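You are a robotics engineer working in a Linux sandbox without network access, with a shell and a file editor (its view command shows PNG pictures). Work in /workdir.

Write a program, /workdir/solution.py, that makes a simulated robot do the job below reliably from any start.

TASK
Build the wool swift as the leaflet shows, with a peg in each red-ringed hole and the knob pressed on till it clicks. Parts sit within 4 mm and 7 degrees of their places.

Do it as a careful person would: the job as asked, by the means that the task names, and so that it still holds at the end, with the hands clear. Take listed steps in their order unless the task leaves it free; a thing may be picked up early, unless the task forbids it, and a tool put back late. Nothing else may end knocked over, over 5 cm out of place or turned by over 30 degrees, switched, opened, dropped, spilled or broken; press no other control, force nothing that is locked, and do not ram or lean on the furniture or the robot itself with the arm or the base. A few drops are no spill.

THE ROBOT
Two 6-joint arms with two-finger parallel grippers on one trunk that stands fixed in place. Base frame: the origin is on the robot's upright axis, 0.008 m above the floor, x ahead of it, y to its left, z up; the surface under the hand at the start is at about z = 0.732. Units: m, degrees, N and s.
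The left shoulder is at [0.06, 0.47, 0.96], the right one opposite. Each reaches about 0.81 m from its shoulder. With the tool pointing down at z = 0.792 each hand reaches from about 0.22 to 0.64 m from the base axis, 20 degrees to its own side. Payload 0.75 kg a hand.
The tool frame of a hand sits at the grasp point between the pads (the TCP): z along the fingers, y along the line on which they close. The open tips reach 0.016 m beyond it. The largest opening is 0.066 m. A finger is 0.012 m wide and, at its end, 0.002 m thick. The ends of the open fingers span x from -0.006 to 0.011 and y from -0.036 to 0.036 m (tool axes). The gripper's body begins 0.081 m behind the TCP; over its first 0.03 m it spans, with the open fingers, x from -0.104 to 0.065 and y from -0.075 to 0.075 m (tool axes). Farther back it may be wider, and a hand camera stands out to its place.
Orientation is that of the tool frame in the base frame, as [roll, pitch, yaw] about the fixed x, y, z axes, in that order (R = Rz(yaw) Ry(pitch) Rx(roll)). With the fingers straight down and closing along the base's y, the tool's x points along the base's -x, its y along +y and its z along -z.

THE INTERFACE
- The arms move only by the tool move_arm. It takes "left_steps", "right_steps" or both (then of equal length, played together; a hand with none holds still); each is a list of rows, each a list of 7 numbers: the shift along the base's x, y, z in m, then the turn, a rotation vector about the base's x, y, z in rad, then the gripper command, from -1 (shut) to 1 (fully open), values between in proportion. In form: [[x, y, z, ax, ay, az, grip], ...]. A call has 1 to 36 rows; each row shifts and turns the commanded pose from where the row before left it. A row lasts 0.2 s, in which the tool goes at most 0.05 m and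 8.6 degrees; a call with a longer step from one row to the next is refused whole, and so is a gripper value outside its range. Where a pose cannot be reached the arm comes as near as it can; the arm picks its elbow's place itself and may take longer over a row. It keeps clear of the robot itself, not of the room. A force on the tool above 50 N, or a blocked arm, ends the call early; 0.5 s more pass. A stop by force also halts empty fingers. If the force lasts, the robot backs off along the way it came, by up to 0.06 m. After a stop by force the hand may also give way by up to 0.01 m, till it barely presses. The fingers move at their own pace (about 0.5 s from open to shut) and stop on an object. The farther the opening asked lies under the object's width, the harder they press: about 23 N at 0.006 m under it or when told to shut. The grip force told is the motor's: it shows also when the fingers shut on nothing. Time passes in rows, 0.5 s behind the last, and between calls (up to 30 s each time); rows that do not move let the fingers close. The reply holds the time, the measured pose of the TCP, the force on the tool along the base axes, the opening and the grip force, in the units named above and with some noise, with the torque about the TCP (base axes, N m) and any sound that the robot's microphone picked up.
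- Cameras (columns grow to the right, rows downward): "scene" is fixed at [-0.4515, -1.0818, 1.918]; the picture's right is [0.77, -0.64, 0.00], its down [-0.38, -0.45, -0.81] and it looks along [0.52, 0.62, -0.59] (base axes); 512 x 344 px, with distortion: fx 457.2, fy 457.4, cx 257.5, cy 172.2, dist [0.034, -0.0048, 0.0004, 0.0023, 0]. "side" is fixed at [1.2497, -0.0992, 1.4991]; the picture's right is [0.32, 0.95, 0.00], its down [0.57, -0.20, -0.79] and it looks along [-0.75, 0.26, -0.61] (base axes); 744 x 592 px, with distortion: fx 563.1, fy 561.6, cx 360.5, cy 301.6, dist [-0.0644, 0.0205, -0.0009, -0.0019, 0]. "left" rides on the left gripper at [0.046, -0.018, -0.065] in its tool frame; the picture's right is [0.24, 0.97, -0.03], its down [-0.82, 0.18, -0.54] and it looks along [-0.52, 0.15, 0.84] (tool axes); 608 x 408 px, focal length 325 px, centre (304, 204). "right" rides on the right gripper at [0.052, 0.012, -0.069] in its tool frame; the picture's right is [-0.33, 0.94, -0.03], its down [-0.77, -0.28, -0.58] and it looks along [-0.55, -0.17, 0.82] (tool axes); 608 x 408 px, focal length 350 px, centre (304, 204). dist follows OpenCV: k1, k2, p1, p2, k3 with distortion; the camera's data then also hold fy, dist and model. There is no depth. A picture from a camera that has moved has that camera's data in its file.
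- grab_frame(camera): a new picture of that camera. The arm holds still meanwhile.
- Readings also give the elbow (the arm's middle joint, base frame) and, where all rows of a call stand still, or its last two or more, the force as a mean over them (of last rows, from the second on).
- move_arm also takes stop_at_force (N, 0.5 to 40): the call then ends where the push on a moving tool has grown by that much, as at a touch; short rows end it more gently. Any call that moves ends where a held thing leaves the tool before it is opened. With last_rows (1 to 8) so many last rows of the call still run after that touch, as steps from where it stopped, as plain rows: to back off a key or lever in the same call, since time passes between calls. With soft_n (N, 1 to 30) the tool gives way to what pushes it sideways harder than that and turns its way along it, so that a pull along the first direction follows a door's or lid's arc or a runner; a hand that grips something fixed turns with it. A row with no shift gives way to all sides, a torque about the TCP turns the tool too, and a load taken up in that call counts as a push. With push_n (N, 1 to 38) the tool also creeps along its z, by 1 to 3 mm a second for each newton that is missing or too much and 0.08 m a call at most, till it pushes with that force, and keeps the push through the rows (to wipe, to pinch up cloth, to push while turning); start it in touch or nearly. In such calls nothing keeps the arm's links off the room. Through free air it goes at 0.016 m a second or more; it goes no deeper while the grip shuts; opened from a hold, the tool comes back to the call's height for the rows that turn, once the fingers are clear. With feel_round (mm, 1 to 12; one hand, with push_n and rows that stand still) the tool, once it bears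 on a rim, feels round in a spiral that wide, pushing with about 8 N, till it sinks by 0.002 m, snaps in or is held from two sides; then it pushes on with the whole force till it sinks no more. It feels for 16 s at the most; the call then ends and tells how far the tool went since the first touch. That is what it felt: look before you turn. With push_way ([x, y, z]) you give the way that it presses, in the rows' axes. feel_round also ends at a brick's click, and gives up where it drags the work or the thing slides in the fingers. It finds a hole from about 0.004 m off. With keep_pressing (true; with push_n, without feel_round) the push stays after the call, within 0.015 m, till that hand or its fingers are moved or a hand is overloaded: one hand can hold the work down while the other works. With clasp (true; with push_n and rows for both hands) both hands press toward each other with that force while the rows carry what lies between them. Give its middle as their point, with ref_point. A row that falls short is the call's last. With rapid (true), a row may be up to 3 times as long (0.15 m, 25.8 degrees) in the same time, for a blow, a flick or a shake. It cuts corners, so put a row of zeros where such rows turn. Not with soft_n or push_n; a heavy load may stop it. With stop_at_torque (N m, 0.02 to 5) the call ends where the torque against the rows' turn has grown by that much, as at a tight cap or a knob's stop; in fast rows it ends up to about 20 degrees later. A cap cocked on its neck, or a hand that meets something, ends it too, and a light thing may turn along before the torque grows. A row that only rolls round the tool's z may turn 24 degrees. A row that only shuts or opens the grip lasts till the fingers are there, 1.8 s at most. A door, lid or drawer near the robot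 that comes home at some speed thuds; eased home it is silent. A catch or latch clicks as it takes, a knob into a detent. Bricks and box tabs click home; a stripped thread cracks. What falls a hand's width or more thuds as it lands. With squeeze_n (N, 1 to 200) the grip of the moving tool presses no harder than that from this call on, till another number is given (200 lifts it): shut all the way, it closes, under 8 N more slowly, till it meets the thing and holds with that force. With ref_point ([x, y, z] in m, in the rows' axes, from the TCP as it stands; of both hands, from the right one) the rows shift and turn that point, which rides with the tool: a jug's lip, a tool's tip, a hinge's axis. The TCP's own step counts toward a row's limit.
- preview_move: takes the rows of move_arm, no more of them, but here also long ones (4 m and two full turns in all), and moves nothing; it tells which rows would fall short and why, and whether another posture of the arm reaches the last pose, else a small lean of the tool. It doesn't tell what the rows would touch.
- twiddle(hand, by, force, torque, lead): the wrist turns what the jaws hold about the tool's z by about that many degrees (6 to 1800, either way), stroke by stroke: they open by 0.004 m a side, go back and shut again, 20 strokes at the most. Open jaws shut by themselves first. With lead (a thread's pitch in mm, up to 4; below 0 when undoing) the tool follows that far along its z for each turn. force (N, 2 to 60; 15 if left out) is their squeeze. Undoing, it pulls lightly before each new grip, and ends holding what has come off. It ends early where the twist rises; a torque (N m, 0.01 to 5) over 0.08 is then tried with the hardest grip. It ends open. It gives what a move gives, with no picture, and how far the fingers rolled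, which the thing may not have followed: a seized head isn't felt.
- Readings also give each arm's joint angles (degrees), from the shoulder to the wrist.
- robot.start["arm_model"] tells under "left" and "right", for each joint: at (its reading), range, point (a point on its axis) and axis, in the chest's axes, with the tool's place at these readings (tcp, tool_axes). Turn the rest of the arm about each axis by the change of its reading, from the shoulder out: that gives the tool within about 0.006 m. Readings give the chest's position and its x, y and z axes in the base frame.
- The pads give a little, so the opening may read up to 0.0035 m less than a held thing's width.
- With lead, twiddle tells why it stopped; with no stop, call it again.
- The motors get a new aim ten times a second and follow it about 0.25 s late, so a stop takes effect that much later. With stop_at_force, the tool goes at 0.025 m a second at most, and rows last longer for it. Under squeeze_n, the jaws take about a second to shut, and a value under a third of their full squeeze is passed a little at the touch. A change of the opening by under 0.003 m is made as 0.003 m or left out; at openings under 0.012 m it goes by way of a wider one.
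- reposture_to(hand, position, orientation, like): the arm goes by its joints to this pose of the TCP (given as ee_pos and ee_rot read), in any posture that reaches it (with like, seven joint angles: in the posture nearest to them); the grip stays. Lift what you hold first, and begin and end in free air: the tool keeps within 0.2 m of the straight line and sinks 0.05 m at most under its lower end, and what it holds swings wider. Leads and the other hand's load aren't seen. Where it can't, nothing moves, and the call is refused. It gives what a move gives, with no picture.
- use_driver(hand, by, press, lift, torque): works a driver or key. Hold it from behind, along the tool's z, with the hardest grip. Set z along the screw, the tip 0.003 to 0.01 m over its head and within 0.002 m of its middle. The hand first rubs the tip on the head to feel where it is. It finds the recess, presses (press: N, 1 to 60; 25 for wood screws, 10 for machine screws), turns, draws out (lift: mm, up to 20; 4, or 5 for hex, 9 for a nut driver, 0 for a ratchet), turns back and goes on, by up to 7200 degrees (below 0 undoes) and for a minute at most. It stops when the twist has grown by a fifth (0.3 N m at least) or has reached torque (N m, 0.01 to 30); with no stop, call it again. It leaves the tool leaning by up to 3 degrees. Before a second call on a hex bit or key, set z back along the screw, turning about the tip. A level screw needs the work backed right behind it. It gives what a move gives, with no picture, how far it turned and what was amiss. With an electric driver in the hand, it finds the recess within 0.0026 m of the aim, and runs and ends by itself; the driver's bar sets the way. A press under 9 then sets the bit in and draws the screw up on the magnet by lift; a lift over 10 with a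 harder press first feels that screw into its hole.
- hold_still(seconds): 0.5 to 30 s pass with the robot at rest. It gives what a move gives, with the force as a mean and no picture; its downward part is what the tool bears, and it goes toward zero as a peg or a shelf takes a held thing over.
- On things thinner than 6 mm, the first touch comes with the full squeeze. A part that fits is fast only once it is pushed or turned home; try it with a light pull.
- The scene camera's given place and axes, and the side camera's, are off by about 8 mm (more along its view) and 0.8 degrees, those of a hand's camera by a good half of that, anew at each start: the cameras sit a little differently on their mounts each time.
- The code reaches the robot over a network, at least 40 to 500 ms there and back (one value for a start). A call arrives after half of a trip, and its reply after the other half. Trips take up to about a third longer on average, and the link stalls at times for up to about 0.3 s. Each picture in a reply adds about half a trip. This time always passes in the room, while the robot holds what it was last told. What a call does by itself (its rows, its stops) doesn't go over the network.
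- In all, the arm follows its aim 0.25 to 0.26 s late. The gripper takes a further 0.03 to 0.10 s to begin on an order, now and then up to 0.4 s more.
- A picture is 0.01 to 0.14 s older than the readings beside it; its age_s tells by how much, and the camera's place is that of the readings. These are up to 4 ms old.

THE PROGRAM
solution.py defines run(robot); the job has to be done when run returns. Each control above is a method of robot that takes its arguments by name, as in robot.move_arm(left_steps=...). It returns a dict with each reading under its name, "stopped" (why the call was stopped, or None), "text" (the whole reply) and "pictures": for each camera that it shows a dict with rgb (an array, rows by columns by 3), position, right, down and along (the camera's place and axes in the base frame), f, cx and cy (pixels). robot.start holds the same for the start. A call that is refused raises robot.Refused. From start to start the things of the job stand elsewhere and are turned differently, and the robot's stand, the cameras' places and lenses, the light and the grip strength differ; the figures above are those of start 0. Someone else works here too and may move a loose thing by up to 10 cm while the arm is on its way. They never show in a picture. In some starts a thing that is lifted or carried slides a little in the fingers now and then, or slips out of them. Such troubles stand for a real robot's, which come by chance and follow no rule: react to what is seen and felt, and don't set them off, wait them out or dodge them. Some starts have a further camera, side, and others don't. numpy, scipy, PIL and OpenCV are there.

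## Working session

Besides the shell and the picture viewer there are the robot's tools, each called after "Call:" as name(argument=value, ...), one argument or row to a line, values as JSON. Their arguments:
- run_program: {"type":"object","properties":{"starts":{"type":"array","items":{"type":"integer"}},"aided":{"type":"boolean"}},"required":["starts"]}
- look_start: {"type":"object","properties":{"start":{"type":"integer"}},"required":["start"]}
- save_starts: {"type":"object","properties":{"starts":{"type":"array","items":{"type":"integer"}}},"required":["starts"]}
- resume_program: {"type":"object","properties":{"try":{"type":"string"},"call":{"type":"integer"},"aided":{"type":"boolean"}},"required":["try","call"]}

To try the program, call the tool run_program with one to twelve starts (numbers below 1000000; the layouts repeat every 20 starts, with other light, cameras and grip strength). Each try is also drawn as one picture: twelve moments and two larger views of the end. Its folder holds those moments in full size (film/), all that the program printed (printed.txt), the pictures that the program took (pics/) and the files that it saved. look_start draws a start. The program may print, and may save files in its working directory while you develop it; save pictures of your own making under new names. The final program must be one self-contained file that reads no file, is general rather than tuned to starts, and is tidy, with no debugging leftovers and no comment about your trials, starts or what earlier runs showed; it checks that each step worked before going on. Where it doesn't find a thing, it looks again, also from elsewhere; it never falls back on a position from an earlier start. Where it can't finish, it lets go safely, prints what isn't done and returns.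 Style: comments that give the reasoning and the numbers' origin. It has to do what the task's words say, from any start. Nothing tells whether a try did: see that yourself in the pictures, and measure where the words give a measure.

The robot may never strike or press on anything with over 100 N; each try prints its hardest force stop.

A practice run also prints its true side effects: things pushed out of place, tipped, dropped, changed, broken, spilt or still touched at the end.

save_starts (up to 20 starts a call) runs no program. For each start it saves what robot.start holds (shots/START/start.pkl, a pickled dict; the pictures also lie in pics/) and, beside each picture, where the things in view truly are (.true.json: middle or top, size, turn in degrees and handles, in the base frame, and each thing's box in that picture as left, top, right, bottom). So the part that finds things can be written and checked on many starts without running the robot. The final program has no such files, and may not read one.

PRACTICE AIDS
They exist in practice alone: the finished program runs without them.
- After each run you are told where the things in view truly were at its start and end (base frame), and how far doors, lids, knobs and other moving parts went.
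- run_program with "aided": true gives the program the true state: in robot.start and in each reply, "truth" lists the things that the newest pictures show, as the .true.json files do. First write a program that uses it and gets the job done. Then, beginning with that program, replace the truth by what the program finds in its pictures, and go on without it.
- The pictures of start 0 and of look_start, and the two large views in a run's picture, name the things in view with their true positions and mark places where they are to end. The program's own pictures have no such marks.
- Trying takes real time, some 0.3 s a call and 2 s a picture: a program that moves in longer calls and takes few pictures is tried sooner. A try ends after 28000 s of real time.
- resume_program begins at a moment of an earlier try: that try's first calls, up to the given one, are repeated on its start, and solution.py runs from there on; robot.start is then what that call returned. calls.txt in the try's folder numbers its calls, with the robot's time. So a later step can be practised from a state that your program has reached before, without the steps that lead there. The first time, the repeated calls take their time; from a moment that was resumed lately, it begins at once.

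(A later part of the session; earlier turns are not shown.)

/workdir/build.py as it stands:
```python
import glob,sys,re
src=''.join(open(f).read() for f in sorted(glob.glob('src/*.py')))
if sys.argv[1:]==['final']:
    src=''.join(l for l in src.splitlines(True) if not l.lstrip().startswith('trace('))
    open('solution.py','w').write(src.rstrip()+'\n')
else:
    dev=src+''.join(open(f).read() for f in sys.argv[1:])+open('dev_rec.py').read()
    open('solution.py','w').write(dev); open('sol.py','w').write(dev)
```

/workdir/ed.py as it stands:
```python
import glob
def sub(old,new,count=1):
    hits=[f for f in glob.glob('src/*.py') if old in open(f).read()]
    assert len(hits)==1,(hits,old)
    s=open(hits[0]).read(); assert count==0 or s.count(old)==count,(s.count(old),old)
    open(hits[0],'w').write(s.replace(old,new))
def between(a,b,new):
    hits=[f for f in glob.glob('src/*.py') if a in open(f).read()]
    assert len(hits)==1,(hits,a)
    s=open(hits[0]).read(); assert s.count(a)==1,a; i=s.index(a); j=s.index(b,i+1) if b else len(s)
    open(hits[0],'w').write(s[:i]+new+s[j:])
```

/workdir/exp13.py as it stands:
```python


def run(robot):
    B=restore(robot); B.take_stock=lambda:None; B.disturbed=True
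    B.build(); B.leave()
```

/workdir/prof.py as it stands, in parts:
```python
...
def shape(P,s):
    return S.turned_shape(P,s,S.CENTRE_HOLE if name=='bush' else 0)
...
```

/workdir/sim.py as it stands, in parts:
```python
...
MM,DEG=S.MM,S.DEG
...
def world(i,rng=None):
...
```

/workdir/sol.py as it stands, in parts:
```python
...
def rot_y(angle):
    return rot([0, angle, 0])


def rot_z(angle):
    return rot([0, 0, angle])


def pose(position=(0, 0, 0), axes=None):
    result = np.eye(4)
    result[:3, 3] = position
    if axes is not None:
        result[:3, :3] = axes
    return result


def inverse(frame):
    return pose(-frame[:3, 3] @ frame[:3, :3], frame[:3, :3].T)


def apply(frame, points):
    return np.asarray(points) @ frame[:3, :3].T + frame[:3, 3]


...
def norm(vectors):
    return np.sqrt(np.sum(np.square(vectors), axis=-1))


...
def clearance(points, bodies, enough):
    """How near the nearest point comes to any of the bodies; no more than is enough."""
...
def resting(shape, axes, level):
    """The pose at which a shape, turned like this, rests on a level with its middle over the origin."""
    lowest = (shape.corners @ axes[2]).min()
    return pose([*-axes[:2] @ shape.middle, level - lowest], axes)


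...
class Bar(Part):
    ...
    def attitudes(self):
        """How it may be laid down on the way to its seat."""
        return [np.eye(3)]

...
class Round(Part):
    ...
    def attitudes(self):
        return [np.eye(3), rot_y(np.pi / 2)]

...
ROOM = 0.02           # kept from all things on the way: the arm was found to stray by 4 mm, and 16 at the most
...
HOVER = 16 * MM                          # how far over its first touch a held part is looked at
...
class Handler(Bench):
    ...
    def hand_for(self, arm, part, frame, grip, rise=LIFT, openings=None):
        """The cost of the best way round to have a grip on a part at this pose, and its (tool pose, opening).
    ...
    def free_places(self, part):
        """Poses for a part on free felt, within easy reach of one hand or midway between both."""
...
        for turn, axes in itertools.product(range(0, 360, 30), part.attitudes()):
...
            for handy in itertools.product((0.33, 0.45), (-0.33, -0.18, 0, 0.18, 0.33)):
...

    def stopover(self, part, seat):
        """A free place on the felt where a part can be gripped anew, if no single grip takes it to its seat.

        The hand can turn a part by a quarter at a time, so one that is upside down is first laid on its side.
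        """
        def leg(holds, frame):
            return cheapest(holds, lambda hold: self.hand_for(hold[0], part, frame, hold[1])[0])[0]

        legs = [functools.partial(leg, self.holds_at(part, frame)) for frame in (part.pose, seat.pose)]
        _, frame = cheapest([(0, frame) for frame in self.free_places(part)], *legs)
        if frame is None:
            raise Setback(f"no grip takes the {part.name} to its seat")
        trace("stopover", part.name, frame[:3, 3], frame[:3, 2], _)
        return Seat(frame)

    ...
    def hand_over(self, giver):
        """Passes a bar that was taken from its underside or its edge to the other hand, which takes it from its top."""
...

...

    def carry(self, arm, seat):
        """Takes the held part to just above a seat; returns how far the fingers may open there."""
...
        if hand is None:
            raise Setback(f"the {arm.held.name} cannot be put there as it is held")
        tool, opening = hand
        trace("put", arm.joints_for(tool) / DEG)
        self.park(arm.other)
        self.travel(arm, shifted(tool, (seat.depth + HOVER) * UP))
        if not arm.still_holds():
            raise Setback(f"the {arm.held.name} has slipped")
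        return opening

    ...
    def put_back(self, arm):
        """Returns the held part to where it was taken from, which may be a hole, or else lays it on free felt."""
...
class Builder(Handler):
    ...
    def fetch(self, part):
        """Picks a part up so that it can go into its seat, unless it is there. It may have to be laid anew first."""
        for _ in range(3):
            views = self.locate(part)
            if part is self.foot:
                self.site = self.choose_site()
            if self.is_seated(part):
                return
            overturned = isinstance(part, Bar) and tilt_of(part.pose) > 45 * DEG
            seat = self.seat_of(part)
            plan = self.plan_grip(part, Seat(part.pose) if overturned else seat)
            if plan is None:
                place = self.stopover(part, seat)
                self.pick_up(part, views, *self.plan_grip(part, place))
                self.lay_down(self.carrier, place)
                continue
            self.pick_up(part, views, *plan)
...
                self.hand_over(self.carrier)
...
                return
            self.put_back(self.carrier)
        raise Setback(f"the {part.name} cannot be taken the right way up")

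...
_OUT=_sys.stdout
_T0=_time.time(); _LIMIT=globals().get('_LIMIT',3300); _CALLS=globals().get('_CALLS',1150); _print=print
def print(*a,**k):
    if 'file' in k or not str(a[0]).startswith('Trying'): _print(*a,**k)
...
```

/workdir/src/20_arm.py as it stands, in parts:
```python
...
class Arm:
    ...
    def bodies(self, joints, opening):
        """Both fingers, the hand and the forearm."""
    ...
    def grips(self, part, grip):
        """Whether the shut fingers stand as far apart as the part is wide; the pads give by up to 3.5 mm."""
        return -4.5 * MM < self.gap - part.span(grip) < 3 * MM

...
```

```bash
cd /workdir && export OMP_NUM_THREADS=1 && python - <<'E'
from ed import *
between('''        others = self.bodies(part)
        spots = [apply''','''    def stopover(''','''        others = self.bodies(part) + self.clutter
        grid = itertools.product(np.linspace(-0.12, 0.12, 7), np.linspace(-0.36, 0.36, 19), [0])
        spots = apply(self.board, np.array(list(grid)))
        for turn, axes in itertools.product(range(0, 360, 30), part.attitudes()):
            frames = [pose(spot, rot_z(turn * DEG)) @ resting(part.shape, axes, 0) for spot in spots]
            rooms = np.array([clearance(apply(frame, part.shape.skin), others, 0.12) for frame in frames])
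            for handy in itertools.product((0.33, 0.45), (-0.33, -0.18, 0, 0.18, 0.33)):
                best = np.argmin(norm(spots[:, :2] - handy) - 1.5 * rooms + (rooms < ROOM))
                if rooms[best] >= ROOM:
                    yield frames[best]

''')
sub('''            if not overturned:
                return
            self.hand_over(self.carrier)
            self.put_back(self.carrier)
''','''            if overturned:
                self.hand_over(self.carrier)
            if self.hand_at(self.carrier, seat):
                return
            self.put_back(self.carrier)
''')
sub('''    def carry(self, arm, seat):
        """Takes the held part to just above a seat; returns how far the fingers may open there."""
        _, hand = self.hand_for(arm, arm.held, seat.pose, inverse(arm.hold), seat.depth + HOVER)
''','''    def hand_at(self, arm, seat):
        """The (tool pose, opening) with which an arm can put its part into a seat as it holds it; or None."""
        return self.hand_for(arm, arm.held, seat.pose, inverse(arm.hold), seat.depth + HOVER)[1]

    def carry(self, arm, seat):
        """Takes the held part to just above a seat; returns how far the fingers may open there."""
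        hand = self.hand_at(arm, seat)
''')
E
python build.py
grep -e " site " -e "plan bush" -e "grip bush" -e "stopover" runs/025_start133/trace.txt | cut -c1-160
cat > rm.py <<'E'
# rm.py layout part tilt: map of where a part can be picked up at all (empty board)
import sys,sim,sol as S,numpy as np
S._OUT=open('/dev/null','w')
B=sim.world(int(sys.argv[1])); p=[q for q in B.parts if q.name.startswith(sys.argv[2])][0]; B.parts=[p]; tilt=float(sys.argv[3])
for x in (.58,.62,.66,.70,.74):
    row=[]
    for y in (0,.04,.08,.14,.22):
        s=''
        for turn in ((0,45,90,135,180,225,270,315) if tilt and not isinstance(p,S.Bar) else (0,45,90,135) if isinstance(p,S.Bar) else (0,)):
            p.pose=S.pose([x,y,0],S.rot_z(turn*S.DEG))@S.resting(p.shape,S.rot_y(tilt*S.DEG),B.level)
            s+='#' if any(B.hand_for(a,p,p.pose,g)[1] for c,g in p.grips(p.pose) for a in B.arms) else '.'
        row.append(s)
    print(x,' '.join(row),flush=True)
E
(timeout 550 python sim.py 0:f2123 2:f0022 5:3 > v/o1.txt 2>&1 & (for a in "bush 0" "knob 0" "foot 0"; do echo $a; timeout 180 python rm.py 9 $a; done) > v/o2.txt 2>&1; wait; cat v/o1.txt v/o2.txt | cut -c1-330 | tail -32)
```

```text
[62] site [0.435 0.04  0.746] 70.0 13.799
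[173] plan bush cost inf
[179] plan bush cost 6.735
[179] grip bush left at [-6.5  0.  19. ] lean 50.0 play 26.0 take [ 36.8  67.3  47.2  36.2  21.4 -44.5]
0:f2123 [ 0.38 -0.04] 59 0.5r 2.0l 0.4r 1.8r 0.5l 2.3l 2.3r 0.3r 0.2r 0.2r 0.2r Sinf S0.6 Sinf S2.0 385 2559 196 t46 {} []
2:f0022 [0.36 0.04] 10 0.5l 1.1l 0.4r 1.7r 0.5l 2.1l 1.6r 0.3r 1.1r 0.2r 0.2r Sinf Sinf S1.9 S1.8 369 2305 194 t37 {} []
5:3 [0.44 0.06] 59 0.5l 1.7l 7.5r 3.1r 4.4r 3.1r 0.5l 1.0l 1.0r 1.8r 0.2r 4.6r 2.9r 0.2r Sinf S0.3 S0.9 S2.2 401 2796 152 t119 {} []
bush 0
0.58 # # # # #
0.62 # # # # #
0.66 . . # # #
0.7 . . . # #
0.74 . . . . #
knob 0
0.58 # # # # #
0.62 # # # # #
0.66 . . # # #
0.7 . . . # #
0.74 . . . . #
foot 0
0.58 ##.# #### #### #.## ####
0.62 .#.# ##.# #..# #.## ####
0.66 .#.# ...# #..# #..# #..#
0.7 .... ...# ...# #..# #..#
0.74 .... .... .... ...# #..#
```

```bash
cd /workdir && export OMP_NUM_THREADS=1 && python build.py && mkdir -p /tmp/simA && cp sol.py sim.py tools.py /tmp/simA/ && ln -sfn /workdir/shots /tmp/simA/shots && mkdir -p /tmp/simA/v && cd /tmp/simA && (nohup python sim.py $(for i in $(seq 0 19); do echo $i:12; done) > o1.txt 2>&1 &) ; (nohup python sim.py $(for i in $(seq 0 19); do echo $i:14; done) > o2.txt 2>&1 &) ; cd /workdir && python build.py st_025_start136_314.py exp13.py && tail -5 solution.py
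```

```text
    _OUT=open('trace.txt','w'); t=_time.time()
    try: _run(_Rec(robot))
    except Exception: trace(_tb.format_exc()); print(_tb.format_exc()[-100:])
    finally:
        trace('real time',_time.time()-t,'cpu',_time.process_time()); _pickle.dump(_SHOW,open('show.pkl','wb')); _pickle.dump((robot.start,_LOG),open('log.pkl','wb'))
```

Call:
resume_program(
  try="025_start136",
  call=314,
  aided=true,
)

```text
start 136: the program ran to its end; ended at 1363 s after 522 calls; force stops 0; side effects: none; picture: runs/026_start136/film.png
truly, at the start (base frame, m): swift foot middle [0.462, -0.069, 0.764], turned 73.0 degrees; cross foot middle [0.493, 0.144, 0.764], turned -16.0 degrees; steel spindle middle [0.386, -0.334, 0.785], turned 82.0 degrees; nylon bush middle [0.32, -0.388, 0.76], turned -118.0 degrees; swift arm middle [0.5, 0.216, 0.762], turned -8.0 degrees; swift arm middle [0.607, 0.323, 0.758], turned -9.0 degrees; skein peg middle [0.497, -0.37, 0.805], turned -137.0 degrees; skein peg middle [0.572, -0.378, 0.805], turned 23.0 degrees; skein peg middle [0.489, -0.436, 0.805], turned 29.0 degrees; skein peg middle [0.565, -0.444, 0.805], turned 27.0 degrees; red knob middle [0.492, -0.54, 0.755], turned -165.0 degrees; green work board middle [0.483, -0.1, 0.758], turned -96.0 degrees
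truly, at the end (base frame, m): swift foot middle [0.43, -0.039, 0.764], turned 51.0 degrees; cross foot middle [0.431, -0.039, 0.764], turned -39.0 degrees; steel spindle middle [0.431, -0.039, 0.789], turned 66.0 degrees; nylon bush middle [0.431, -0.039, 0.783], turned -152.0 degrees; swift arm middle [0.432, -0.039, 0.8], turned -89.0 degrees; swift arm middle [0.432, -0.039, 0.8], turned -179.0 degrees; skein peg middle [0.325, -0.04, 0.85], turned -104.0 degrees; skein peg middle [0.434, -0.146, 0.849], turned 75.0 degrees; skein peg middle [0.429, 0.069, 0.849], turned 45.0 degrees; skein peg middle [0.54, -0.037, 0.848], turned 5.0 degrees; red knob middle [0.432, -0.039, 0.824], turned -178.0 degrees; green work board middle [0.483, -0.1, 0.758], turned -96.0 degrees
The swift is built.
```

```bash
cd /workdir && export OMP_NUM_THREADS=1 && awk -F'[][]' '$2<=110' runs/026_start136/trace.txt | grep -v -e "move miss" -e candidate -e doubts -e " sink " | cut -c1-150 | head -32; grep -e SETBACK -e REPLY -e "real time" runs/026_start136/trace.txt | cut -c1-150; cat /tmp/simA/o?.txt | grep -v "{} \[\]" | cut -c1-300; cat /tmp/simA/o?.txt | wc -l
```

```text
[7] refit cross foot support 0.569 moved [ 0.182  0.104 -0.4  ] tilt 0.487 doubt 0.218 #0
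[7] refit light arm support 0.583 moved [0.095 0.103 0.18 ] tilt 0.151 doubt 0.12 #1
[7] refit light arm support 0.581 moved [-0.    -0.004  0.005] tilt 0.171 doubt 0.12 #2
[7] seated? light arm [0.937 0.17  0.377] tilt 0.171 turn 0.189
[11] refit dark arm support 0.008 moved [ -4.2 -12.9   2.4] tilt 27.375 doubt 0.45 #3
[26] refit dark arm support 0.525 moved [-0.204  0.195  0.143] tilt 179.367 doubt 0.153 #4
[26] seated? dark arm [150.8 315.4 -18.4] tilt 179.367 turn 23.182
[26] plan dark arm cost 0.539
[26] grip dark arm left at [-30.3  -0.    5.5] lean 180.0 play 26.0 take [20.6 50.3 66.3 -2.7 66.1 -2.4]
[28] refit dark arm support 0.545 moved [-0.087  0.113 -0.398] tilt 178.966 doubt 0.49 #5
[28] refit dark arm support 0.533 moved [ 0.114 -0.09   0.371] tilt 179.027 doubt 0.139 #6
[32] refit dark arm support 0.47 moved [ 0.027 -0.013 -0.342] tilt 179.139 doubt 0.466 #7
[32] refit dark arm support 0.534 moved [-0.081  0.01   0.284] tilt 179.136 doubt 0.133 #8
[33] take miss [0.539 0.267 0.533]
[34] gap 27.8 28.559
[35] hand over 1.811 [ 35.9  38.4  78.9  92.6  83.9 -87.7] [ 40.3  10.9  94.5  68.2  40.7 -44.4] [ 0.45  -0.217  0.866]
[39] hold dark arm (0, 0, 0) support 0.468 state [ 0.486 -0.308 -0.075  0.783 -0.246  0.607  0.   ] doubt 0.265 #9
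[46] put [ 60.7  41.1  82.  -36.   48.6 -92.3]
[52] hold dark arm (0, 0, 0) support 0.519 state [ 2.9  0.4  2.  -0.4 -1.  -0.   0. ] doubt 0.223 #10
[52] refit light arm support 0.593 moved [ 0.461 -0.582  0.152] tilt 0.107 doubt 0.202 #11
[81] refit light arm support 0.622 moved [-0.156  0.649  0.08 ] tilt 0.286 doubt 0.196 #12
[81] refit dark arm support 0.554 moved [ 0.553 -0.114  0.464] tilt 0.491 doubt 0.188 #13
[81] seated? dark arm [ 0.631 -0.798  0.464] tilt 0.491 turn 0.053
[86] refit knob support 0.64 moved [0.167 0.96  0.623] tilt 4.089 doubt 0.31 #14
[86] seated? knob [  57.5 -502.4  -69.7] tilt 4.089 turn 0.477
[86] plan knob cost 1.028
[86] grip knob right at [ 0.  0. 14.] lean 25.0 play 26.0 take [ -18.7   39.1   94.3   27.2   56.1 -106.3]
[89] refit knob support 0.588 moved [-0.311  0.002 -0.064] tilt 4.049 doubt 0.542 #15
[89] refit knob support 0.667 moved [ 0.152 -0.018  0.052] tilt 3.705 doubt 0.248 #16
[95] refit knob support 0.549 moved [-0.307 -0.174  0.457] tilt 3.568 doubt 0.478 #17
[95] refit knob support 0.672 moved [ 0.109  0.059 -0.216] tilt 1.764 doubt 0.211 #18
[95] take miss [ 0.943 -0.512  0.829]
[156] REPLY move_arm None ['heard: snap']
[522] real time 1436.178 cpu 199.173
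13:12 [0.42 0.08] 50 0.5l 1.1l 0.4l 6.8r 8.7l 0.5l 1.0l 4.6r 3.5r 0.2r 1.6r 0.3r Sinf S0.3 S1.5 S1.9 355 2269 146 t36 {'the right arm has no free way': 1} []
0:14 [ 0.38 -0.04] 59 1.6l 1.2l 0.4r 1.8r 1.3l 1.6l 4.1r 5.8r 0.3r 0.2r 0.2r 0.2r Sinf S0.6 Sinf S1.6 355 2339 190 t48 {'the right arm has no free way': 1} []
6:14 [ 0.39 -0.04] 50 0.6r 1.0l 0.3r 4.3r 0.8l 1.4l 0.7r 0.3r 0.2r 0.2r 0.2r Sinf S1.2 S4.1 S1.9 353 2338 149 t38 {'the left arm has no free way': 1} []
13:14 [0.45 0.02] 59 1.2l 1.8l 0.5r 102 1166 47 t117 {'no grip takes the bush to its seat': 10} ['bush', 'light arm', 'dark arm', 'knob', 'peg 1', 'peg 2', 'peg 3', 'peg 4']
16:14 [ 0.42 -0.04] 50 0.5r 1.0l 0.4r 1.5r 2.2l 1.5l 0.9r 0.4r 0.2r 0.3r 0.2r Sinf S1.6 S1.0 S2.2 351 2148 146 t28 {'the right arm has no free way': 1} []
19:14 [0.38 0.06] 59 0.5l 1.1l 0.5r 1.6l 0.5l 0.9l 1.3r 3.6r 0.2r 0.8r 0.2r Sinf S0.3 S4.0 S2.1 352 2306 134 t37 {'the right arm has no free way': 1} []
40
```

View /workdir/runs/026_start136/film.png

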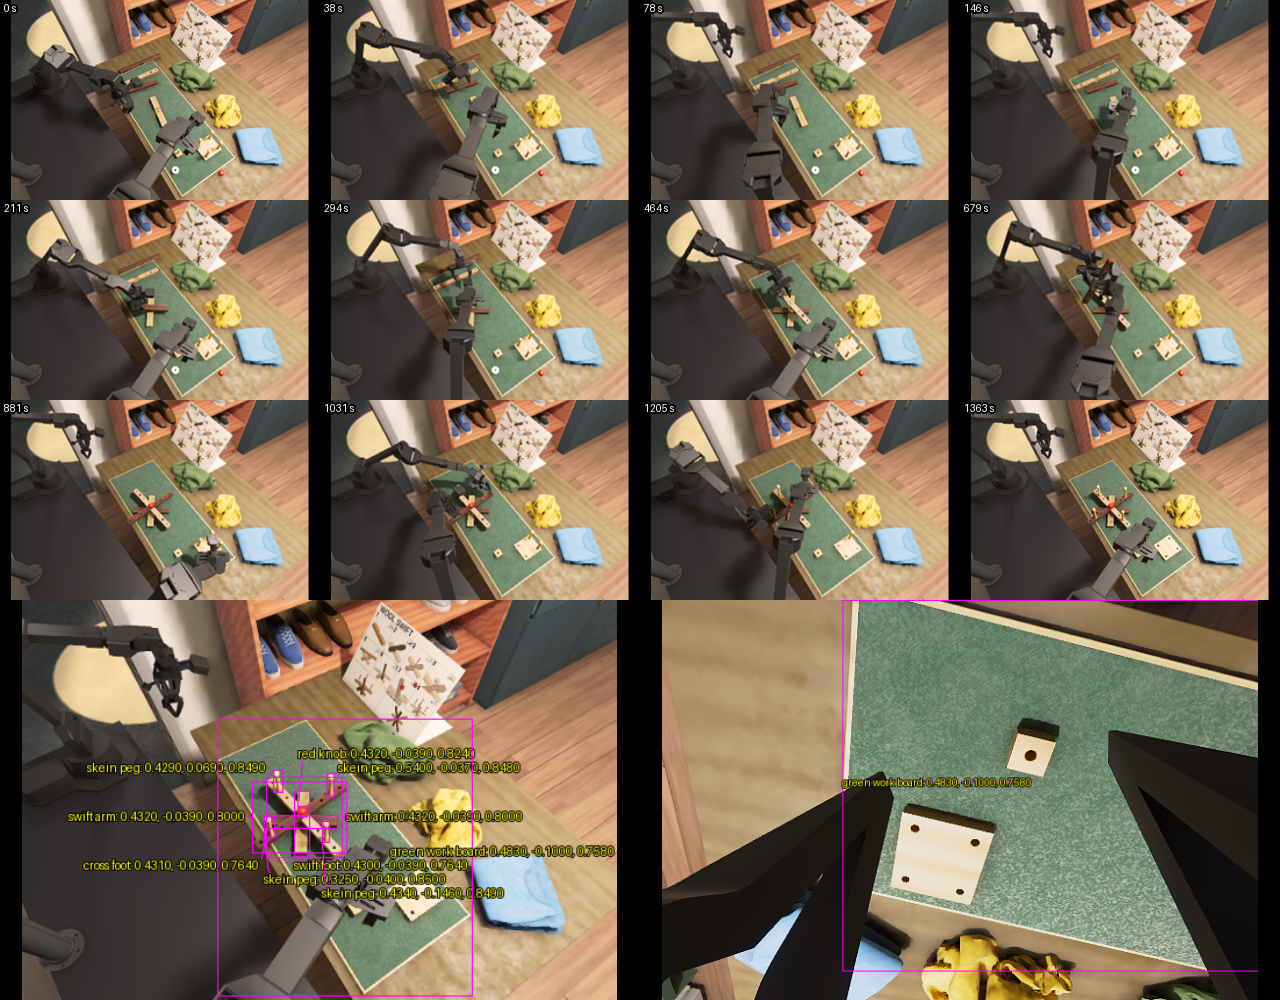

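```bash
cd /workdir && export OMP_NUM_THREADS=1 && sed -i "s/'_LIMIT',3300/'_LIMIT',4800/; s/'_CALLS',1150/'_CALLS',1500/" dev_rec.py && python build.py && cp sol.py sol027.py
```

```text
(no output)
```

Call:
run_program(
  starts=[140,141,142,144,146,149,152,154,155,156,158,159],
  aided=true,
)

```text
start 140: the program ran to its end; ended at 1198 s after 626 calls; force stops 0; side effects: none; picture: runs/027_start140/film.png
truly, at the start (base frame, m): swift foot middle [0.421, -0.043, 0.753], turned -8.0 degrees; cross foot middle [0.384, 0.237, 0.753], turned 170.0 degrees; steel spindle middle [0.339, -0.23, 0.774], turned 174.0 degrees; nylon bush middle [0.373, -0.31, 0.749], turned -36.0 degrees; swift arm middle [0.35, 0.335, 0.751], turned -161.0 degrees; swift arm middle [0.366, 0.427, 0.751], turned -162.0 degrees; skein peg middle [0.456, -0.244, 0.794], turned -178.0 degrees; skein peg middle [0.532, -0.237, 0.794], turned 43.0 degrees; skein peg middle [0.462, -0.31, 0.794], turned -59.0 degrees; skein peg middle [0.538, -0.304, 0.794], turned 146.0 degrees; red knob middle [0.577, -0.16, 0.753], turned 172.0 degrees; green work board middle [0.389, 0.02, 0.747], turned -85.0 degrees; green shorts middle [0.679, 0.167, 0.764], its own corners (two of the hem, then the upper outer ends) [[0.731, 0.132, 0.733], [0.701, 0.239, 0.733], [0.722, 0.258, 0.757], [0.774, 0.133, 0.736]], the middle of its top edge [0.68, 0.253, 0.777], 20% lying open; yellow long-sleeved top middle [0.7, -0.129, 0.761], its own corners (two of the hem, then the upper outer ends) [[0.673, -0.212, 0.733], [0.618, -0.075, 0.735], [0.686, -0.034, 0.742], [0.72, -0.124, 0.735]], the middle of its top edge [0.737, -0.098, 0.756], 17% lying open; folded blue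 top middle [0.753, -0.386, 0.769]
truly, at the end (base frame, m): swift foot middle [0.377, -0.04, 0.753], turned 60.0 degrees; cross foot middle [0.377, -0.04, 0.753], turned 150.0 degrees; steel spindle middle [0.377, -0.039, 0.778], turned -88.0 degrees; nylon bush middle [0.377, -0.039, 0.772], turned 10.0 degrees; swift arm middle [0.377, -0.04, 0.789], turned 101.0 degrees; swift arm middle [0.378, -0.04, 0.789], turned 10.0 degrees; skein peg middle [0.271, -0.058, 0.838], turned -134.0 degrees; skein peg middle [0.398, -0.146, 0.838], turned 78.0 degrees; skein peg middle [0.358, 0.067, 0.838], turned -74.0 degrees; skein peg middle [0.485, -0.021, 0.838], turned 128.0 degrees; red knob middle [0.377, -0.039, 0.813], turned -52.0 degrees
The swift is built.

start 141: the program ran to its end; ended at 3302 s after 1281 calls; force stops 0; side effects: swift peg1 on the floor; swift peg2 on the floor; picture: runs/027_start141/film.png
truly, at the start (base frame, m): swift foot middle [0.387, 0.004, 0.767], turned -119.0 degrees; cross foot middle [0.462, 0.272, 0.767], turned -166.0 degrees; steel spindle middle [0.407, -0.227, 0.789], turned 38.0 degrees; nylon bush middle [0.595, -0.186, 0.764], turned 86.0 degrees; swift arm middle [0.432, 0.322, 0.766], turned -167.0 degrees; swift arm middle [0.388, 0.442, 0.766], turned 173.0 degrees; skein peg middle [0.55, -0.226, 0.809], turned -83.0 degrees; skein peg middle [0.626, -0.217, 0.809], turned -19.0 degrees; skein peg middle [0.558, -0.293, 0.809], turned 66.0 degrees; skein peg middle [0.629, -0.313, 0.808], turned -146.0 degrees; red knob middle [0.436, -0.316, 0.768], turned 59.0 degrees; green work board middle [0.476, 0.036, 0.762], turned -83.0 degrees
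truly, at the end (base frame, m): swift foot middle [0.399, -0.005, 0.767], turned -121.0 degrees; cross foot middle [0.399, -0.005, 0.767], turned 149.0 degrees; steel spindle middle [0.4, -0.005, 0.793], turned -18.0 degrees; nylon bush middle [0.4, -0.005, 0.787], turned -156.0 degrees; swift arm middle [0.4, -0.004, 0.804], turned 62.0 degrees; swift arm middle [0.4, -0.004, 0.804], turned -29.0 degrees; skein peg middle [0.395, -0.221, 0.015], turned -45.0 degrees; skein peg middle [0.177, -0.419, 0.015], turned -30.0 degrees; skein peg middle [0.451, 0.091, 0.853], turned -103.0 degrees; skein peg middle [0.306, 0.048, 0.853], turned 119.0 degrees; red knob middle [0.4, -0.004, 0.828], turned 116.0 degrees; green work board middle [0.476, 0.036, 0.762], turned -83.0 degrees; green shorts middle [0.762, 0.19, 0.778], its own corners (two of the hem, then the upper outer ends) [[0.815, 0.157, 0.748], [0.782, 0.263, 0.748], [0.803, 0.283, 0.772], [0.858, 0.159, 0.751]], the middle of its top edge [0.76, 0.276, 0.792], 20% lying open; folded blue top middle [0.832, -0.342, 0.784]; folded blue top middle [0.837, -0.349, 0.759]; yellow long-sleeved top middle [0.79, -0.105, 0.775], its own corners (two of the hem, then the upper outer ends) [[0.766, -0.189, 0.748], [0.707, -0.053, 0.75], [0.774, -0.011, 0.757], [0.811, -0.099, 0.75]], the middle of its top edge [0.827, -0.073, 0.77], 17% lying open
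ALLS: raise _Cut()
                                                    ^^^^^^^^^^^^
<run_path>._Cut

start 142: the program ran to its end; ended at 1134 s after 651 calls; force stops 0; side effects: none; picture: runs/027_start142/film.png
truly, at the start (base frame, m): swift foot middle [0.355, 0.055, 0.768], turned 168.0 degrees; cross foot middle [0.458, 0.347, 0.768], turned 171.0 degrees; steel spindle middle [0.318, -0.099, 0.79], turned -156.0 degrees; nylon bush middle [0.474, -0.289, 0.764], turned -100.0 degrees; swift arm middle [0.45, 0.453, 0.766], turned 0.0 degrees; swift arm middle [0.489, 0.581, 0.757], turned 177.0 degrees; skein peg middle [0.456, -0.137, 0.81], turned 135.0 degrees; skein peg middle [0.533, -0.136, 0.81], turned -111.0 degrees; skein peg middle [0.456, -0.204, 0.81], turned -53.0 degrees; skein peg middle [0.533, -0.203, 0.81], turned 119.0 degrees; red knob middle [0.422, -0.101, 0.769], turned -46.0 degrees; green work board middle [0.411, 0.132, 0.763], turned -90.0 degrees; yellow long-sleeved top middle [0.708, -0.042, 0.776], its own corners (two of the hem, then the upper outer ends) [[0.675, -0.122, 0.749], [0.631, 0.018, 0.751], [0.702, 0.054, 0.757], [0.729, -0.038, 0.751]], the middle of its top edge [0.748, -0.014, 0.771], 17% lying open; green shorts middle [0.712, 0.255, 0.779], its own corners (two of the hem, then the upper outer ends) [[0.761, 0.216, 0.748], [0.74, 0.325, 0.748], [0.762, 0.342, 0.773], [0.803, 0.213, 0.752]], the middle of its top edge [0.72, 0.34, 0.792], 20% lying open; folded blue top middle [0.753, -0.298, 0.785]
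truly, at the end (base frame, m): swift foot middle [0.359, 0.078, 0.768], turned 71.0 degrees; cross foot middle [0.359, 0.078, 0.768], turned 161.0 degrees; steel spindle middle [0.359, 0.078, 0.794], turned 169.0 degrees; nylon bush middle [0.359, 0.078, 0.788], turned -127.0 degrees; swift arm middle [0.359, 0.079, 0.805], turned -69.0 degrees; swift arm middle [0.359, 0.079, 0.805], turned -160.0 degrees; skein peg middle [0.461, 0.116, 0.854], turned -161.0 degrees; skein peg middle [0.396, -0.022, 0.854], turned -119.0 degrees; skein peg middle [0.32, 0.18, 0.854], turned -68.0 degrees; skein peg middle [0.257, 0.041, 0.854], turned 93.0 degrees; red knob middle [0.359, 0.079, 0.828], turned 91.0 degrees; green work board middle [0.411, 0.132, 0.763], turned -90.0 degrees
The swift is built.

start 144: the program ran to its end; ended at 1377 s after 688 calls; force stops 0; side effects: none; picture: runs/027_start144/film.png
truly, at the start (base frame, m): swift foot middle [0.554, -0.017, 0.769], turned -21.0 degrees; cross foot middle [0.499, 0.15, 0.769], turned -163.0 degrees; steel spindle middle [0.414, -0.301, 0.791], turned -48.0 degrees; nylon bush middle [0.469, -0.184, 0.765], turned -95.0 degrees; swift arm middle [0.549, 0.344, 0.767], turned -164.0 degrees; swift arm middle [0.517, 0.247, 0.767], turned 177.0 degrees; skein peg middle [0.528, -0.331, 0.811], turned -93.0 degrees; skein peg middle [0.604, -0.336, 0.811], turned -93.0 degrees; skein peg middle [0.524, -0.398, 0.811], turned 13.0 degrees; skein peg middle [0.601, -0.403, 0.811], turned -3.0 degrees; red knob middle [0.499, -0.253, 0.769], turned -30.0 degrees; green work board middle [0.5, -0.06, 0.763], turned -93.0 degrees; yellow long-sleeved top middle [0.785, -0.253,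 0.777], its own corners (two of the hem, then the upper outer ends) [[0.747, -0.331, 0.75], [0.712, -0.188, 0.752], [0.786, -0.157, 0.758], [0.806, -0.251, 0.751]], the middle of its top edge [0.827, -0.228, 0.772], 17% lying open
truly, at the end (base frame, m): swift foot middle [0.417, -0.02, 0.769], turned 40.0 degrees; cross foot middle [0.417, -0.02, 0.769], turned 130.0 degrees; steel spindle middle [0.416, -0.02, 0.794], turned 49.0 degrees; nylon bush middle [0.417, -0.02, 0.788], turned -79.0 degrees; swift arm middle [0.416, -0.02, 0.805], turned 80.0 degrees; swift arm middle [0.416, -0.02, 0.805], turned 169.0 degrees; skein peg middle [0.309, 0.0, 0.855], turned -29.0 degrees; skein peg middle [0.398, -0.127, 0.855], turned -75.0 degrees; skein peg middle [0.435, 0.087, 0.855], turned 14.0 degrees; skein peg middle [0.522, -0.04, 0.855], turned -4.0 degrees; red knob middle [0.416, -0.02, 0.829], turned 71.0 degrees; green work board middle [0.5, -0.06, 0.763], turned -93.0 degrees
The swift is built.

start 146: the program ran to its end; ended at 2971 s after 1347 calls; force stops 0; side effects: swift peg1 on the floor; picture: runs/027_start146/film.png
truly, at the start (base frame, m): swift foot middle [0.411, 0.025, 0.751], turned 178.0 degrees; cross foot middle [0.475, 0.211, 0.751], turned 170.0 degrees; steel spindle middle [0.377, -0.273, 0.772], turned 95.0 degrees; nylon bush middle [0.533, -0.227, 0.747], turned 141.0 degrees; swift arm middle [0.482, 0.266, 0.749], turned 168.0 degrees; swift arm middle [0.497, 0.401, 0.749], turned -10.0 degrees; skein peg middle [0.491, -0.28, 0.792], turned -78.0 degrees; skein peg middle [0.569, -0.262, 0.791], turned 14.0 degrees; skein peg middle [0.486, -0.346, 0.792], turned -94.0 degrees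; skein peg middle [0.561, -0.352, 0.792], turned 134.0 degrees; red knob middle [0.361, -0.437, 0.742], turned -83.0 degrees; green work board middle [0.468, -0.012, 0.745], turned -94.0 degrees
truly, at the end (base frame, m): swift foot middle [0.398, -0.043, 0.751], turned -119.0 degrees; cross foot middle [0.398, -0.043, 0.751], turned 151.0 degrees; steel spindle middle [0.398, -0.043, 0.776], turned 28.0 degrees; nylon bush middle [0.398, -0.043, 0.77], turned -61.0 degrees; swift arm middle [0.398, -0.044, 0.787], turned 44.0 degrees; swift arm middle [0.398, -0.044, 0.787], turned 134.0 degrees; skein peg middle [0.096, 0.455, -0.001], turned -168.0 degrees; skein peg middle [0.321, -0.118, 0.836], turned 21.0 degrees; skein peg middle [0.476, 0.03, 0.836], turned -151.0 degrees; skein peg middle [0.473, -0.12, 0.836], turned 177.0 degrees; red knob middle [0.398, -0.043, 0.81], turned -141.0 degrees; green work board middle [0.468, -0.012, 0.745], turned -94.0 degrees; folded blue top middle [0.774, -0.497, 0.768]; folded blue top middle [0.78, -0.503, 0.743]
ALLS: raise _Cut()
                                                    ^^^^^^^^^^^^
<run_path>._Cut

start 149: the program ran to its end; ended at 1168 s after 740 calls; force stops 0; side effects: none; picture: runs/027_start149/film.png
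truly, at the start (base frame, m): swift foot middle [0.595, 0.136, 0.759], turned 32.0 degrees; cross foot middle [0.544, 0.267, 0.759], turned -5.0 degrees; steel spindle middle [0.457, -0.237, 0.781], turned -116.0 degrees; nylon bush middle [0.676, -0.125, 0.756], turned 159.0 degrees; swift arm middle [0.539, 0.401, 0.758], turned -1.0 degrees; swift arm middle [0.564, 0.341, 0.758], turned 176.0 degrees; skein peg middle [0.554, -0.242, 0.8], turned -101.0 degrees; skein peg middle [0.657, -0.239, 0.801], turned 132.0 degrees; skein peg middle [0.58, -0.303, 0.801], turned -91.0 degrees; skein peg middle [0.655, -0.305, 0.801], turned -91.0 degrees; red knob middle [0.527, -0.33, 0.76], turned -18.0 degrees; green work board middle [0.545, 0.03, 0.754], turned -91.0 degrees
truly, at the end (base frame, m): swift foot middle [0.476, 0.0, 0.759], turned -130.0 degrees; cross foot middle [0.477, -0.001, 0.759], turned -40.0 degrees; steel spindle middle [0.478, -0.002, 0.785], turned -55.0 degrees; nylon bush middle [0.477, -0.002, 0.778], turned 157.0 degrees; swift arm middle [0.478, -0.002, 0.796], turned -90.0 degrees; swift arm middle [0.479, -0.003, 0.795], turned 180.0 degrees; skein peg middle [0.478, 0.105, 0.844], turned -53.0 degrees; skein peg middle [0.478, -0.11, 0.844], turned 129.0 degrees; skein peg middle [0.372, -0.003, 0.845], turned -26.0 degrees; skein peg middle [0.586, -0.003, 0.844], turned -93.0 degrees; red knob middle [0.479, -0.004, 0.819], turned -22.0 degrees
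The swift is built.

start 152: the program ran to its end; ended at 1143 s after 640 calls; force stops 0; side effects: none; picture: runs/027_start152/film.png
truly, at the start (base frame, m): swift foot middle [0.348, 0.038, 0.767], turned 85.0 degrees; cross foot middle [0.488, 0.252, 0.767], turned 171.0 degrees; steel spindle middle [0.398, -0.226, 0.789], turned -70.0 degrees; nylon bush middle [0.449, -0.166, 0.763], turned 112.0 degrees; swift arm middle [0.485, 0.323, 0.765], turned 170.0 degrees; swift arm middle [0.548, 0.433, 0.765], turned 4.0 degrees; skein peg middle [0.513, -0.25, 0.809], turned -90.0 degrees; skein peg middle [0.59, -0.251, 0.809], turned -161.0 degrees; skein peg middle [0.513, -0.317, 0.809], turned -90.0 degrees; skein peg middle [0.59, -0.318, 0.809], turned -180.0 degrees; red knob middle [0.466, -0.222, 0.767], turned 89.0 degrees; green work board middle [0.471, 0.019, 0.761], turned -90.0 degrees
truly, at the end (base frame, m): swift foot middle [0.404, -0.007, 0.767], turned 59.0 degrees; cross foot middle [0.404, -0.007, 0.767], turned 149.0 degrees; steel spindle middle [0.405, -0.007, 0.793], turned 21.0 degrees; nylon bush middle [0.404, -0.007, 0.786], turned -178.0 degrees; swift arm middle [0.405, -0.006, 0.803], turned 99.0 degrees; swift arm middle [0.405, -0.006, 0.803], turned 9.0 degrees; skein peg middle [0.299, -0.022, 0.853], turned -48.0 degrees; skein peg middle [0.423, -0.113, 0.853], turned 179.0 degrees; skein peg middle [0.388, 0.101, 0.853], turned -94.0 degrees; skein peg middle [0.513, 0.01, 0.852], turned 164.0 degrees; red knob middle [0.405, -0.006, 0.827], turned 93.0 degrees
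The swift is built.

start 154: the program ran to its end; ended at 284 s after 107 calls; force stops 0; side effects: none; picture: runs/027_start154/film.png
truly, at the start (base frame, m): swift foot middle [0.491, 0.09, 0.758], turned 90.0 degrees; cross foot middle [0.43, 0.293, 0.758], turned 177.0 degrees; steel spindle middle [0.412, -0.184, 0.78], turned -103.0 degrees; nylon bush middle [0.447, -0.151, 0.755], turned -89.0 degrees; swift arm middle [0.478, 0.35, 0.757], turned 166.0 degrees; swift arm middle [0.569, 0.5, 0.754], turned 22.0 degrees; skein peg middle [0.525, -0.212, 0.8], turned -92.0 degrees; skein peg middle [0.6, -0.215, 0.8], turned 5.0 degrees; skein peg middle [0.522, -0.279, 0.8], turned -92.0 degrees; skein peg middle [0.598, -0.282, 0.8], turned -92.0 degrees; red knob middle [0.601, -0.133, 0.759], turned 130.0 degrees; green work board middle [0.492, 0.054, 0.753], turned -92.0 degrees
truly, at the end (base frame, m): swift foot middle [0.491, 0.09, 0.758], turned 90.0 degrees; cross foot middle [0.43, 0.293, 0.758], turned 177.0 degrees; steel spindle middle [0.412, -0.184, 0.78], turned -103.0 degrees; nylon bush middle [0.447, -0.151, 0.755], turned -89.0 degrees; swift arm middle [0.478, 0.35, 0.757], turned 166.0 degrees; swift arm middle [0.569, 0.5, 0.754], turned 22.0 degrees; skein peg middle [0.525, -0.212, 0.8], turned -92.0 degrees; skein peg middle [0.6, -0.215, 0.8], turned 5.0 degrees; skein peg middle [0.522, -0.279, 0.8], turned -92.0 degrees; skein peg middle [0.598, -0.282, 0.8], turned -92.0 degrees; red knob middle [0.601, -0.133, 0.759], turned 130.0 degrees
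Cannot go on: the light arm is nowhere to be seen.
Not mounted: foot, cross foot, spindle, bush, light arm, dark arm, knob, peg 1, peg 2, peg 3, peg 4.

start 155: the program ran to its end; ended at 1290 s after 694 calls; force stops 0; side effects: none; picture: runs/027_start155/film.png
truly, at the start (base frame, m): swift foot middle [0.46, -0.06, 0.763], turned 24.0 degrees; cross foot middle [0.55, 0.204, 0.763], turned -166.0 degrees; steel spindle middle [0.435, -0.259, 0.785], turned 131.0 degrees; nylon bush middle [0.628, -0.231, 0.759], turned 82.0 degrees; swift arm middle [0.586, 0.282, 0.761], turned -171.0 degrees; swift arm middle [0.639, 0.389, 0.761], turned -172.0 degrees; skein peg middle [0.574, -0.296, 0.806], turned -177.0 degrees; skein peg middle [0.653, -0.3, 0.806], turned 92.0 degrees; skein peg middle [0.57, -0.365, 0.806], turned 149.0 degrees; skein peg middle [0.649, -0.369, 0.806], turned -94.0 degrees; red knob middle [0.508, -0.389, 0.763], turned -128.0 degrees; green work board middle [0.547, -0.017, 0.757], turned -94.0 degrees
truly, at the end (base frame, m): swift foot middle [0.48, -0.034, 0.763], turned 50.0 degrees; cross foot middle [0.48, -0.034, 0.763], turned 140.0 degrees; steel spindle middle [0.48, -0.034, 0.789], turned 105.0 degrees; nylon bush middle [0.479, -0.034, 0.783], turned 175.0 degrees; swift arm middle [0.479, -0.035, 0.8], turned 90.0 degrees; swift arm middle [0.479, -0.035, 0.8], turned 180.0 degrees; skein peg middle [0.367, -0.034, 0.851], turned 144.0 degrees; skein peg middle [0.479, -0.146, 0.851], turned 90.0 degrees; skein peg middle [0.479, 0.077, 0.851], turned 115.0 degrees; skein peg middle [0.591, -0.036, 0.851], turned -116.0 degrees; red knob middle [0.48, -0.035, 0.825], turned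 -109.0 degrees
The swift is built.

start 156: the program ran to its end; ended at 1337 s after 773 calls; force stops 0; side effects: none; picture: runs/027_start156/film.png
truly, at the start (base frame, m): swift foot middle [0.462, -0.069, 0.764], turned 73.0 degrees; cross foot middle [0.493, 0.144, 0.764], turned -16.0 degrees; steel spindle middle [0.386, -0.334, 0.785], turned 82.0 degrees; nylon bush middle [0.32, -0.388, 0.76], turned -118.0 degrees; swift arm middle [0.5, 0.216, 0.762], turned -8.0 degrees; swift arm middle [0.607, 0.323, 0.758], turned -9.0 degrees; skein peg middle [0.497, -0.37, 0.805], turned -137.0 degrees; skein peg middle [0.572, -0.378, 0.805], turned 23.0 degrees; skein peg middle [0.489, -0.436, 0.805], turned 29.0 degrees; skein peg middle [0.565, -0.444, 0.805], turned 27.0 degrees; red knob middle [0.492, -0.54, 0.755], turned -165.0 degrees; green work board middle [0.483, -0.1, 0.758], turned -96.0 degrees
truly, at the end (base frame, m): swift foot middle [0.427, -0.037, 0.764], turned 50.0 degrees; cross foot middle [0.427, -0.037, 0.764], turned -40.0 degrees; steel spindle middle [0.427, -0.038, 0.789], turned 50.0 degrees; nylon bush middle [0.428, -0.038, 0.783], turned -135.0 degrees; swift arm middle [0.428, -0.039, 0.8], turned -89.0 degrees; swift arm middle [0.427, -0.039, 0.8], turned 1.0 degrees; skein peg middle [0.32, -0.041, 0.849], turned -101.0 degrees; skein peg middle [0.43, -0.146, 0.849], turned 77.0 degrees; skein peg middle [0.425, 0.069, 0.849], turned 30.0 degrees; skein peg middle [0.535, -0.037, 0.849], turned -3.0 degrees; red knob middle [0.427, -0.039, 0.824], turned -145.0 degrees; green work board middle [0.483, -0.1, 0.758], turned -96.0 degrees
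The swift is built.

start 158: the program ran to its end; ended at 1260 s after 655 calls; force stops 0; side effects: none; picture: runs/027_start158/film.png
truly, at the start (base frame, m): swift foot middle [0.41, -0.007, 0.76], turned -17.0 degrees; cross foot middle [0.542, 0.267, 0.76], turned 0.0 degrees; steel spindle middle [0.441, -0.243, 0.782], turned 55.0 degrees; nylon bush middle [0.405, -0.327, 0.756], turned -99.0 degrees; swift arm middle [0.467, 0.33, 0.758], turned -166.0 degrees; swift arm middle [0.457, 0.45, 0.756], turned -159.0 degrees; skein peg middle [0.559, -0.258, 0.802], turned -45.0 degrees; skein peg middle [0.636, -0.251, 0.802], turned 132.0 degrees; skein peg middle [0.564, -0.325, 0.802], turned -15.0 degrees; skein peg middle [0.642, -0.319, 0.802], turned 113.0 degrees; red knob middle [0.482, -0.441, 0.753], turned 2.0 degrees; green work board middle [0.493, 0.009, 0.754], turned -85.0 degrees
truly, at the end (base frame, m): swift foot middle [0.419, -0.035, 0.76], turned 51.0 degrees; cross foot middle [0.42, -0.035, 0.76], turned -39.0 degrees; steel spindle middle [0.42, -0.035, 0.786], turned 147.0 degrees; nylon bush middle [0.42, -0.035, 0.78], turned 177.0 degrees; swift arm middle [0.42, -0.035, 0.797], turned 91.0 degrees; swift arm middle [0.421, -0.036, 0.797], turned 0.0 degrees; skein peg middle [0.312, -0.035, 0.847], turned -4.0 degrees; skein peg middle [0.422, -0.145, 0.847], turned 119.0 degrees; skein peg middle [0.419, 0.074, 0.847], turned -58.0 degrees; skein peg middle [0.531, -0.036, 0.846], turned 110.0 degrees; red knob middle [0.42, -0.036, 0.821], turned -169.0 degrees
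The light arm slipped out of the fingers.
The swift is built.

start 159: the program ran to its end; ended at 3345 s after 1273 calls; force stops 0; side effects: swift peg3 on the floor; picture: runs/027_start159/film.png
truly, at the start (base frame, m): swift foot middle [0.457, 0.122, 0.762], turned -99.0 degrees; cross foot middle [0.328, 0.325, 0.762], turned -179.0 degrees; steel spindle middle [0.3, -0.164, 0.783], turned -123.0 degrees; nylon bush middle [0.344, -0.119, 0.758], turned -168.0 degrees; swift arm middle [0.347, 0.405, 0.76], turned 167.0 degrees; swift arm middle [0.369, 0.539, 0.757], turned -155.0 degrees; skein peg middle [0.415, -0.18, 0.803], turned -121.0 degrees; skein peg middle [0.491, -0.174, 0.803], turned -86.0 degrees; skein peg middle [0.42, -0.246, 0.803], turned 74.0 degrees; skein peg middle [0.496, -0.24, 0.803], turned 16.0 degrees; red knob middle [0.324, -0.355, 0.753], turned -78.0 degrees; green work board middle [0.353, 0.082, 0.756], turned -86.0 degrees
truly, at the end (base frame, m): swift foot middle [0.375, 0.055, 0.762], turned -130.0 degrees; cross foot middle [0.375, 0.055, 0.762], turned 140.0 degrees; steel spindle middle [0.375, 0.055, 0.787], turned -80.0 degrees; nylon bush middle [0.375, 0.056, 0.781], turned -138.0 degrees; swift arm middle [0.375, 0.055, 0.798], turned 4.0 degrees; swift arm middle [0.375, 0.055, 0.798], turned 95.0 degrees; skein peg middle [0.366, 0.162, 0.847], turned -102.0 degrees; skein peg middle [0.385, -0.051, 0.847], turned -63.0 degrees; skein peg middle [1.023, -0.792, 0.01], turned -45.0 degrees; skein peg middle [0.481, 0.063, 0.847], turned -13.0 degrees; red knob middle [0.375, 0.055, 0.821], turned 108.0 degrees; green work board middle [0.353, 0.082, 0.756], turned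 -86.0 degrees; yellow long-sleeved top middle [0.672, -0.073, 0.77], its own corners (two of the hem, then the upper outer ends) [[0.644, -0.156, 0.743], [0.59, -0.019, 0.745], [0.659, 0.022, 0.751], [0.692, -0.068, 0.745]], the middle of its top edge [0.709, -0.043, 0.765], 17% lying open; green shorts middle [0.654, 0.223, 0.773], its own corners (two of the hem, then the upper outer ends) [[0.705, 0.187, 0.742], [0.677, 0.295, 0.742], [0.698, 0.314, 0.767], [0.748, 0.188, 0.746]], the middle of its top edge [0.655, 0.309, 0.787], 20% lying open; folded blue top middle [0.696, -0.32, 0.779]; folded blue top middle [0.701, -0.327, 0.754]
ALLS: raise _Cut()
                                                    ^^^^^^^^^^^^
<run_path>._Cut
```

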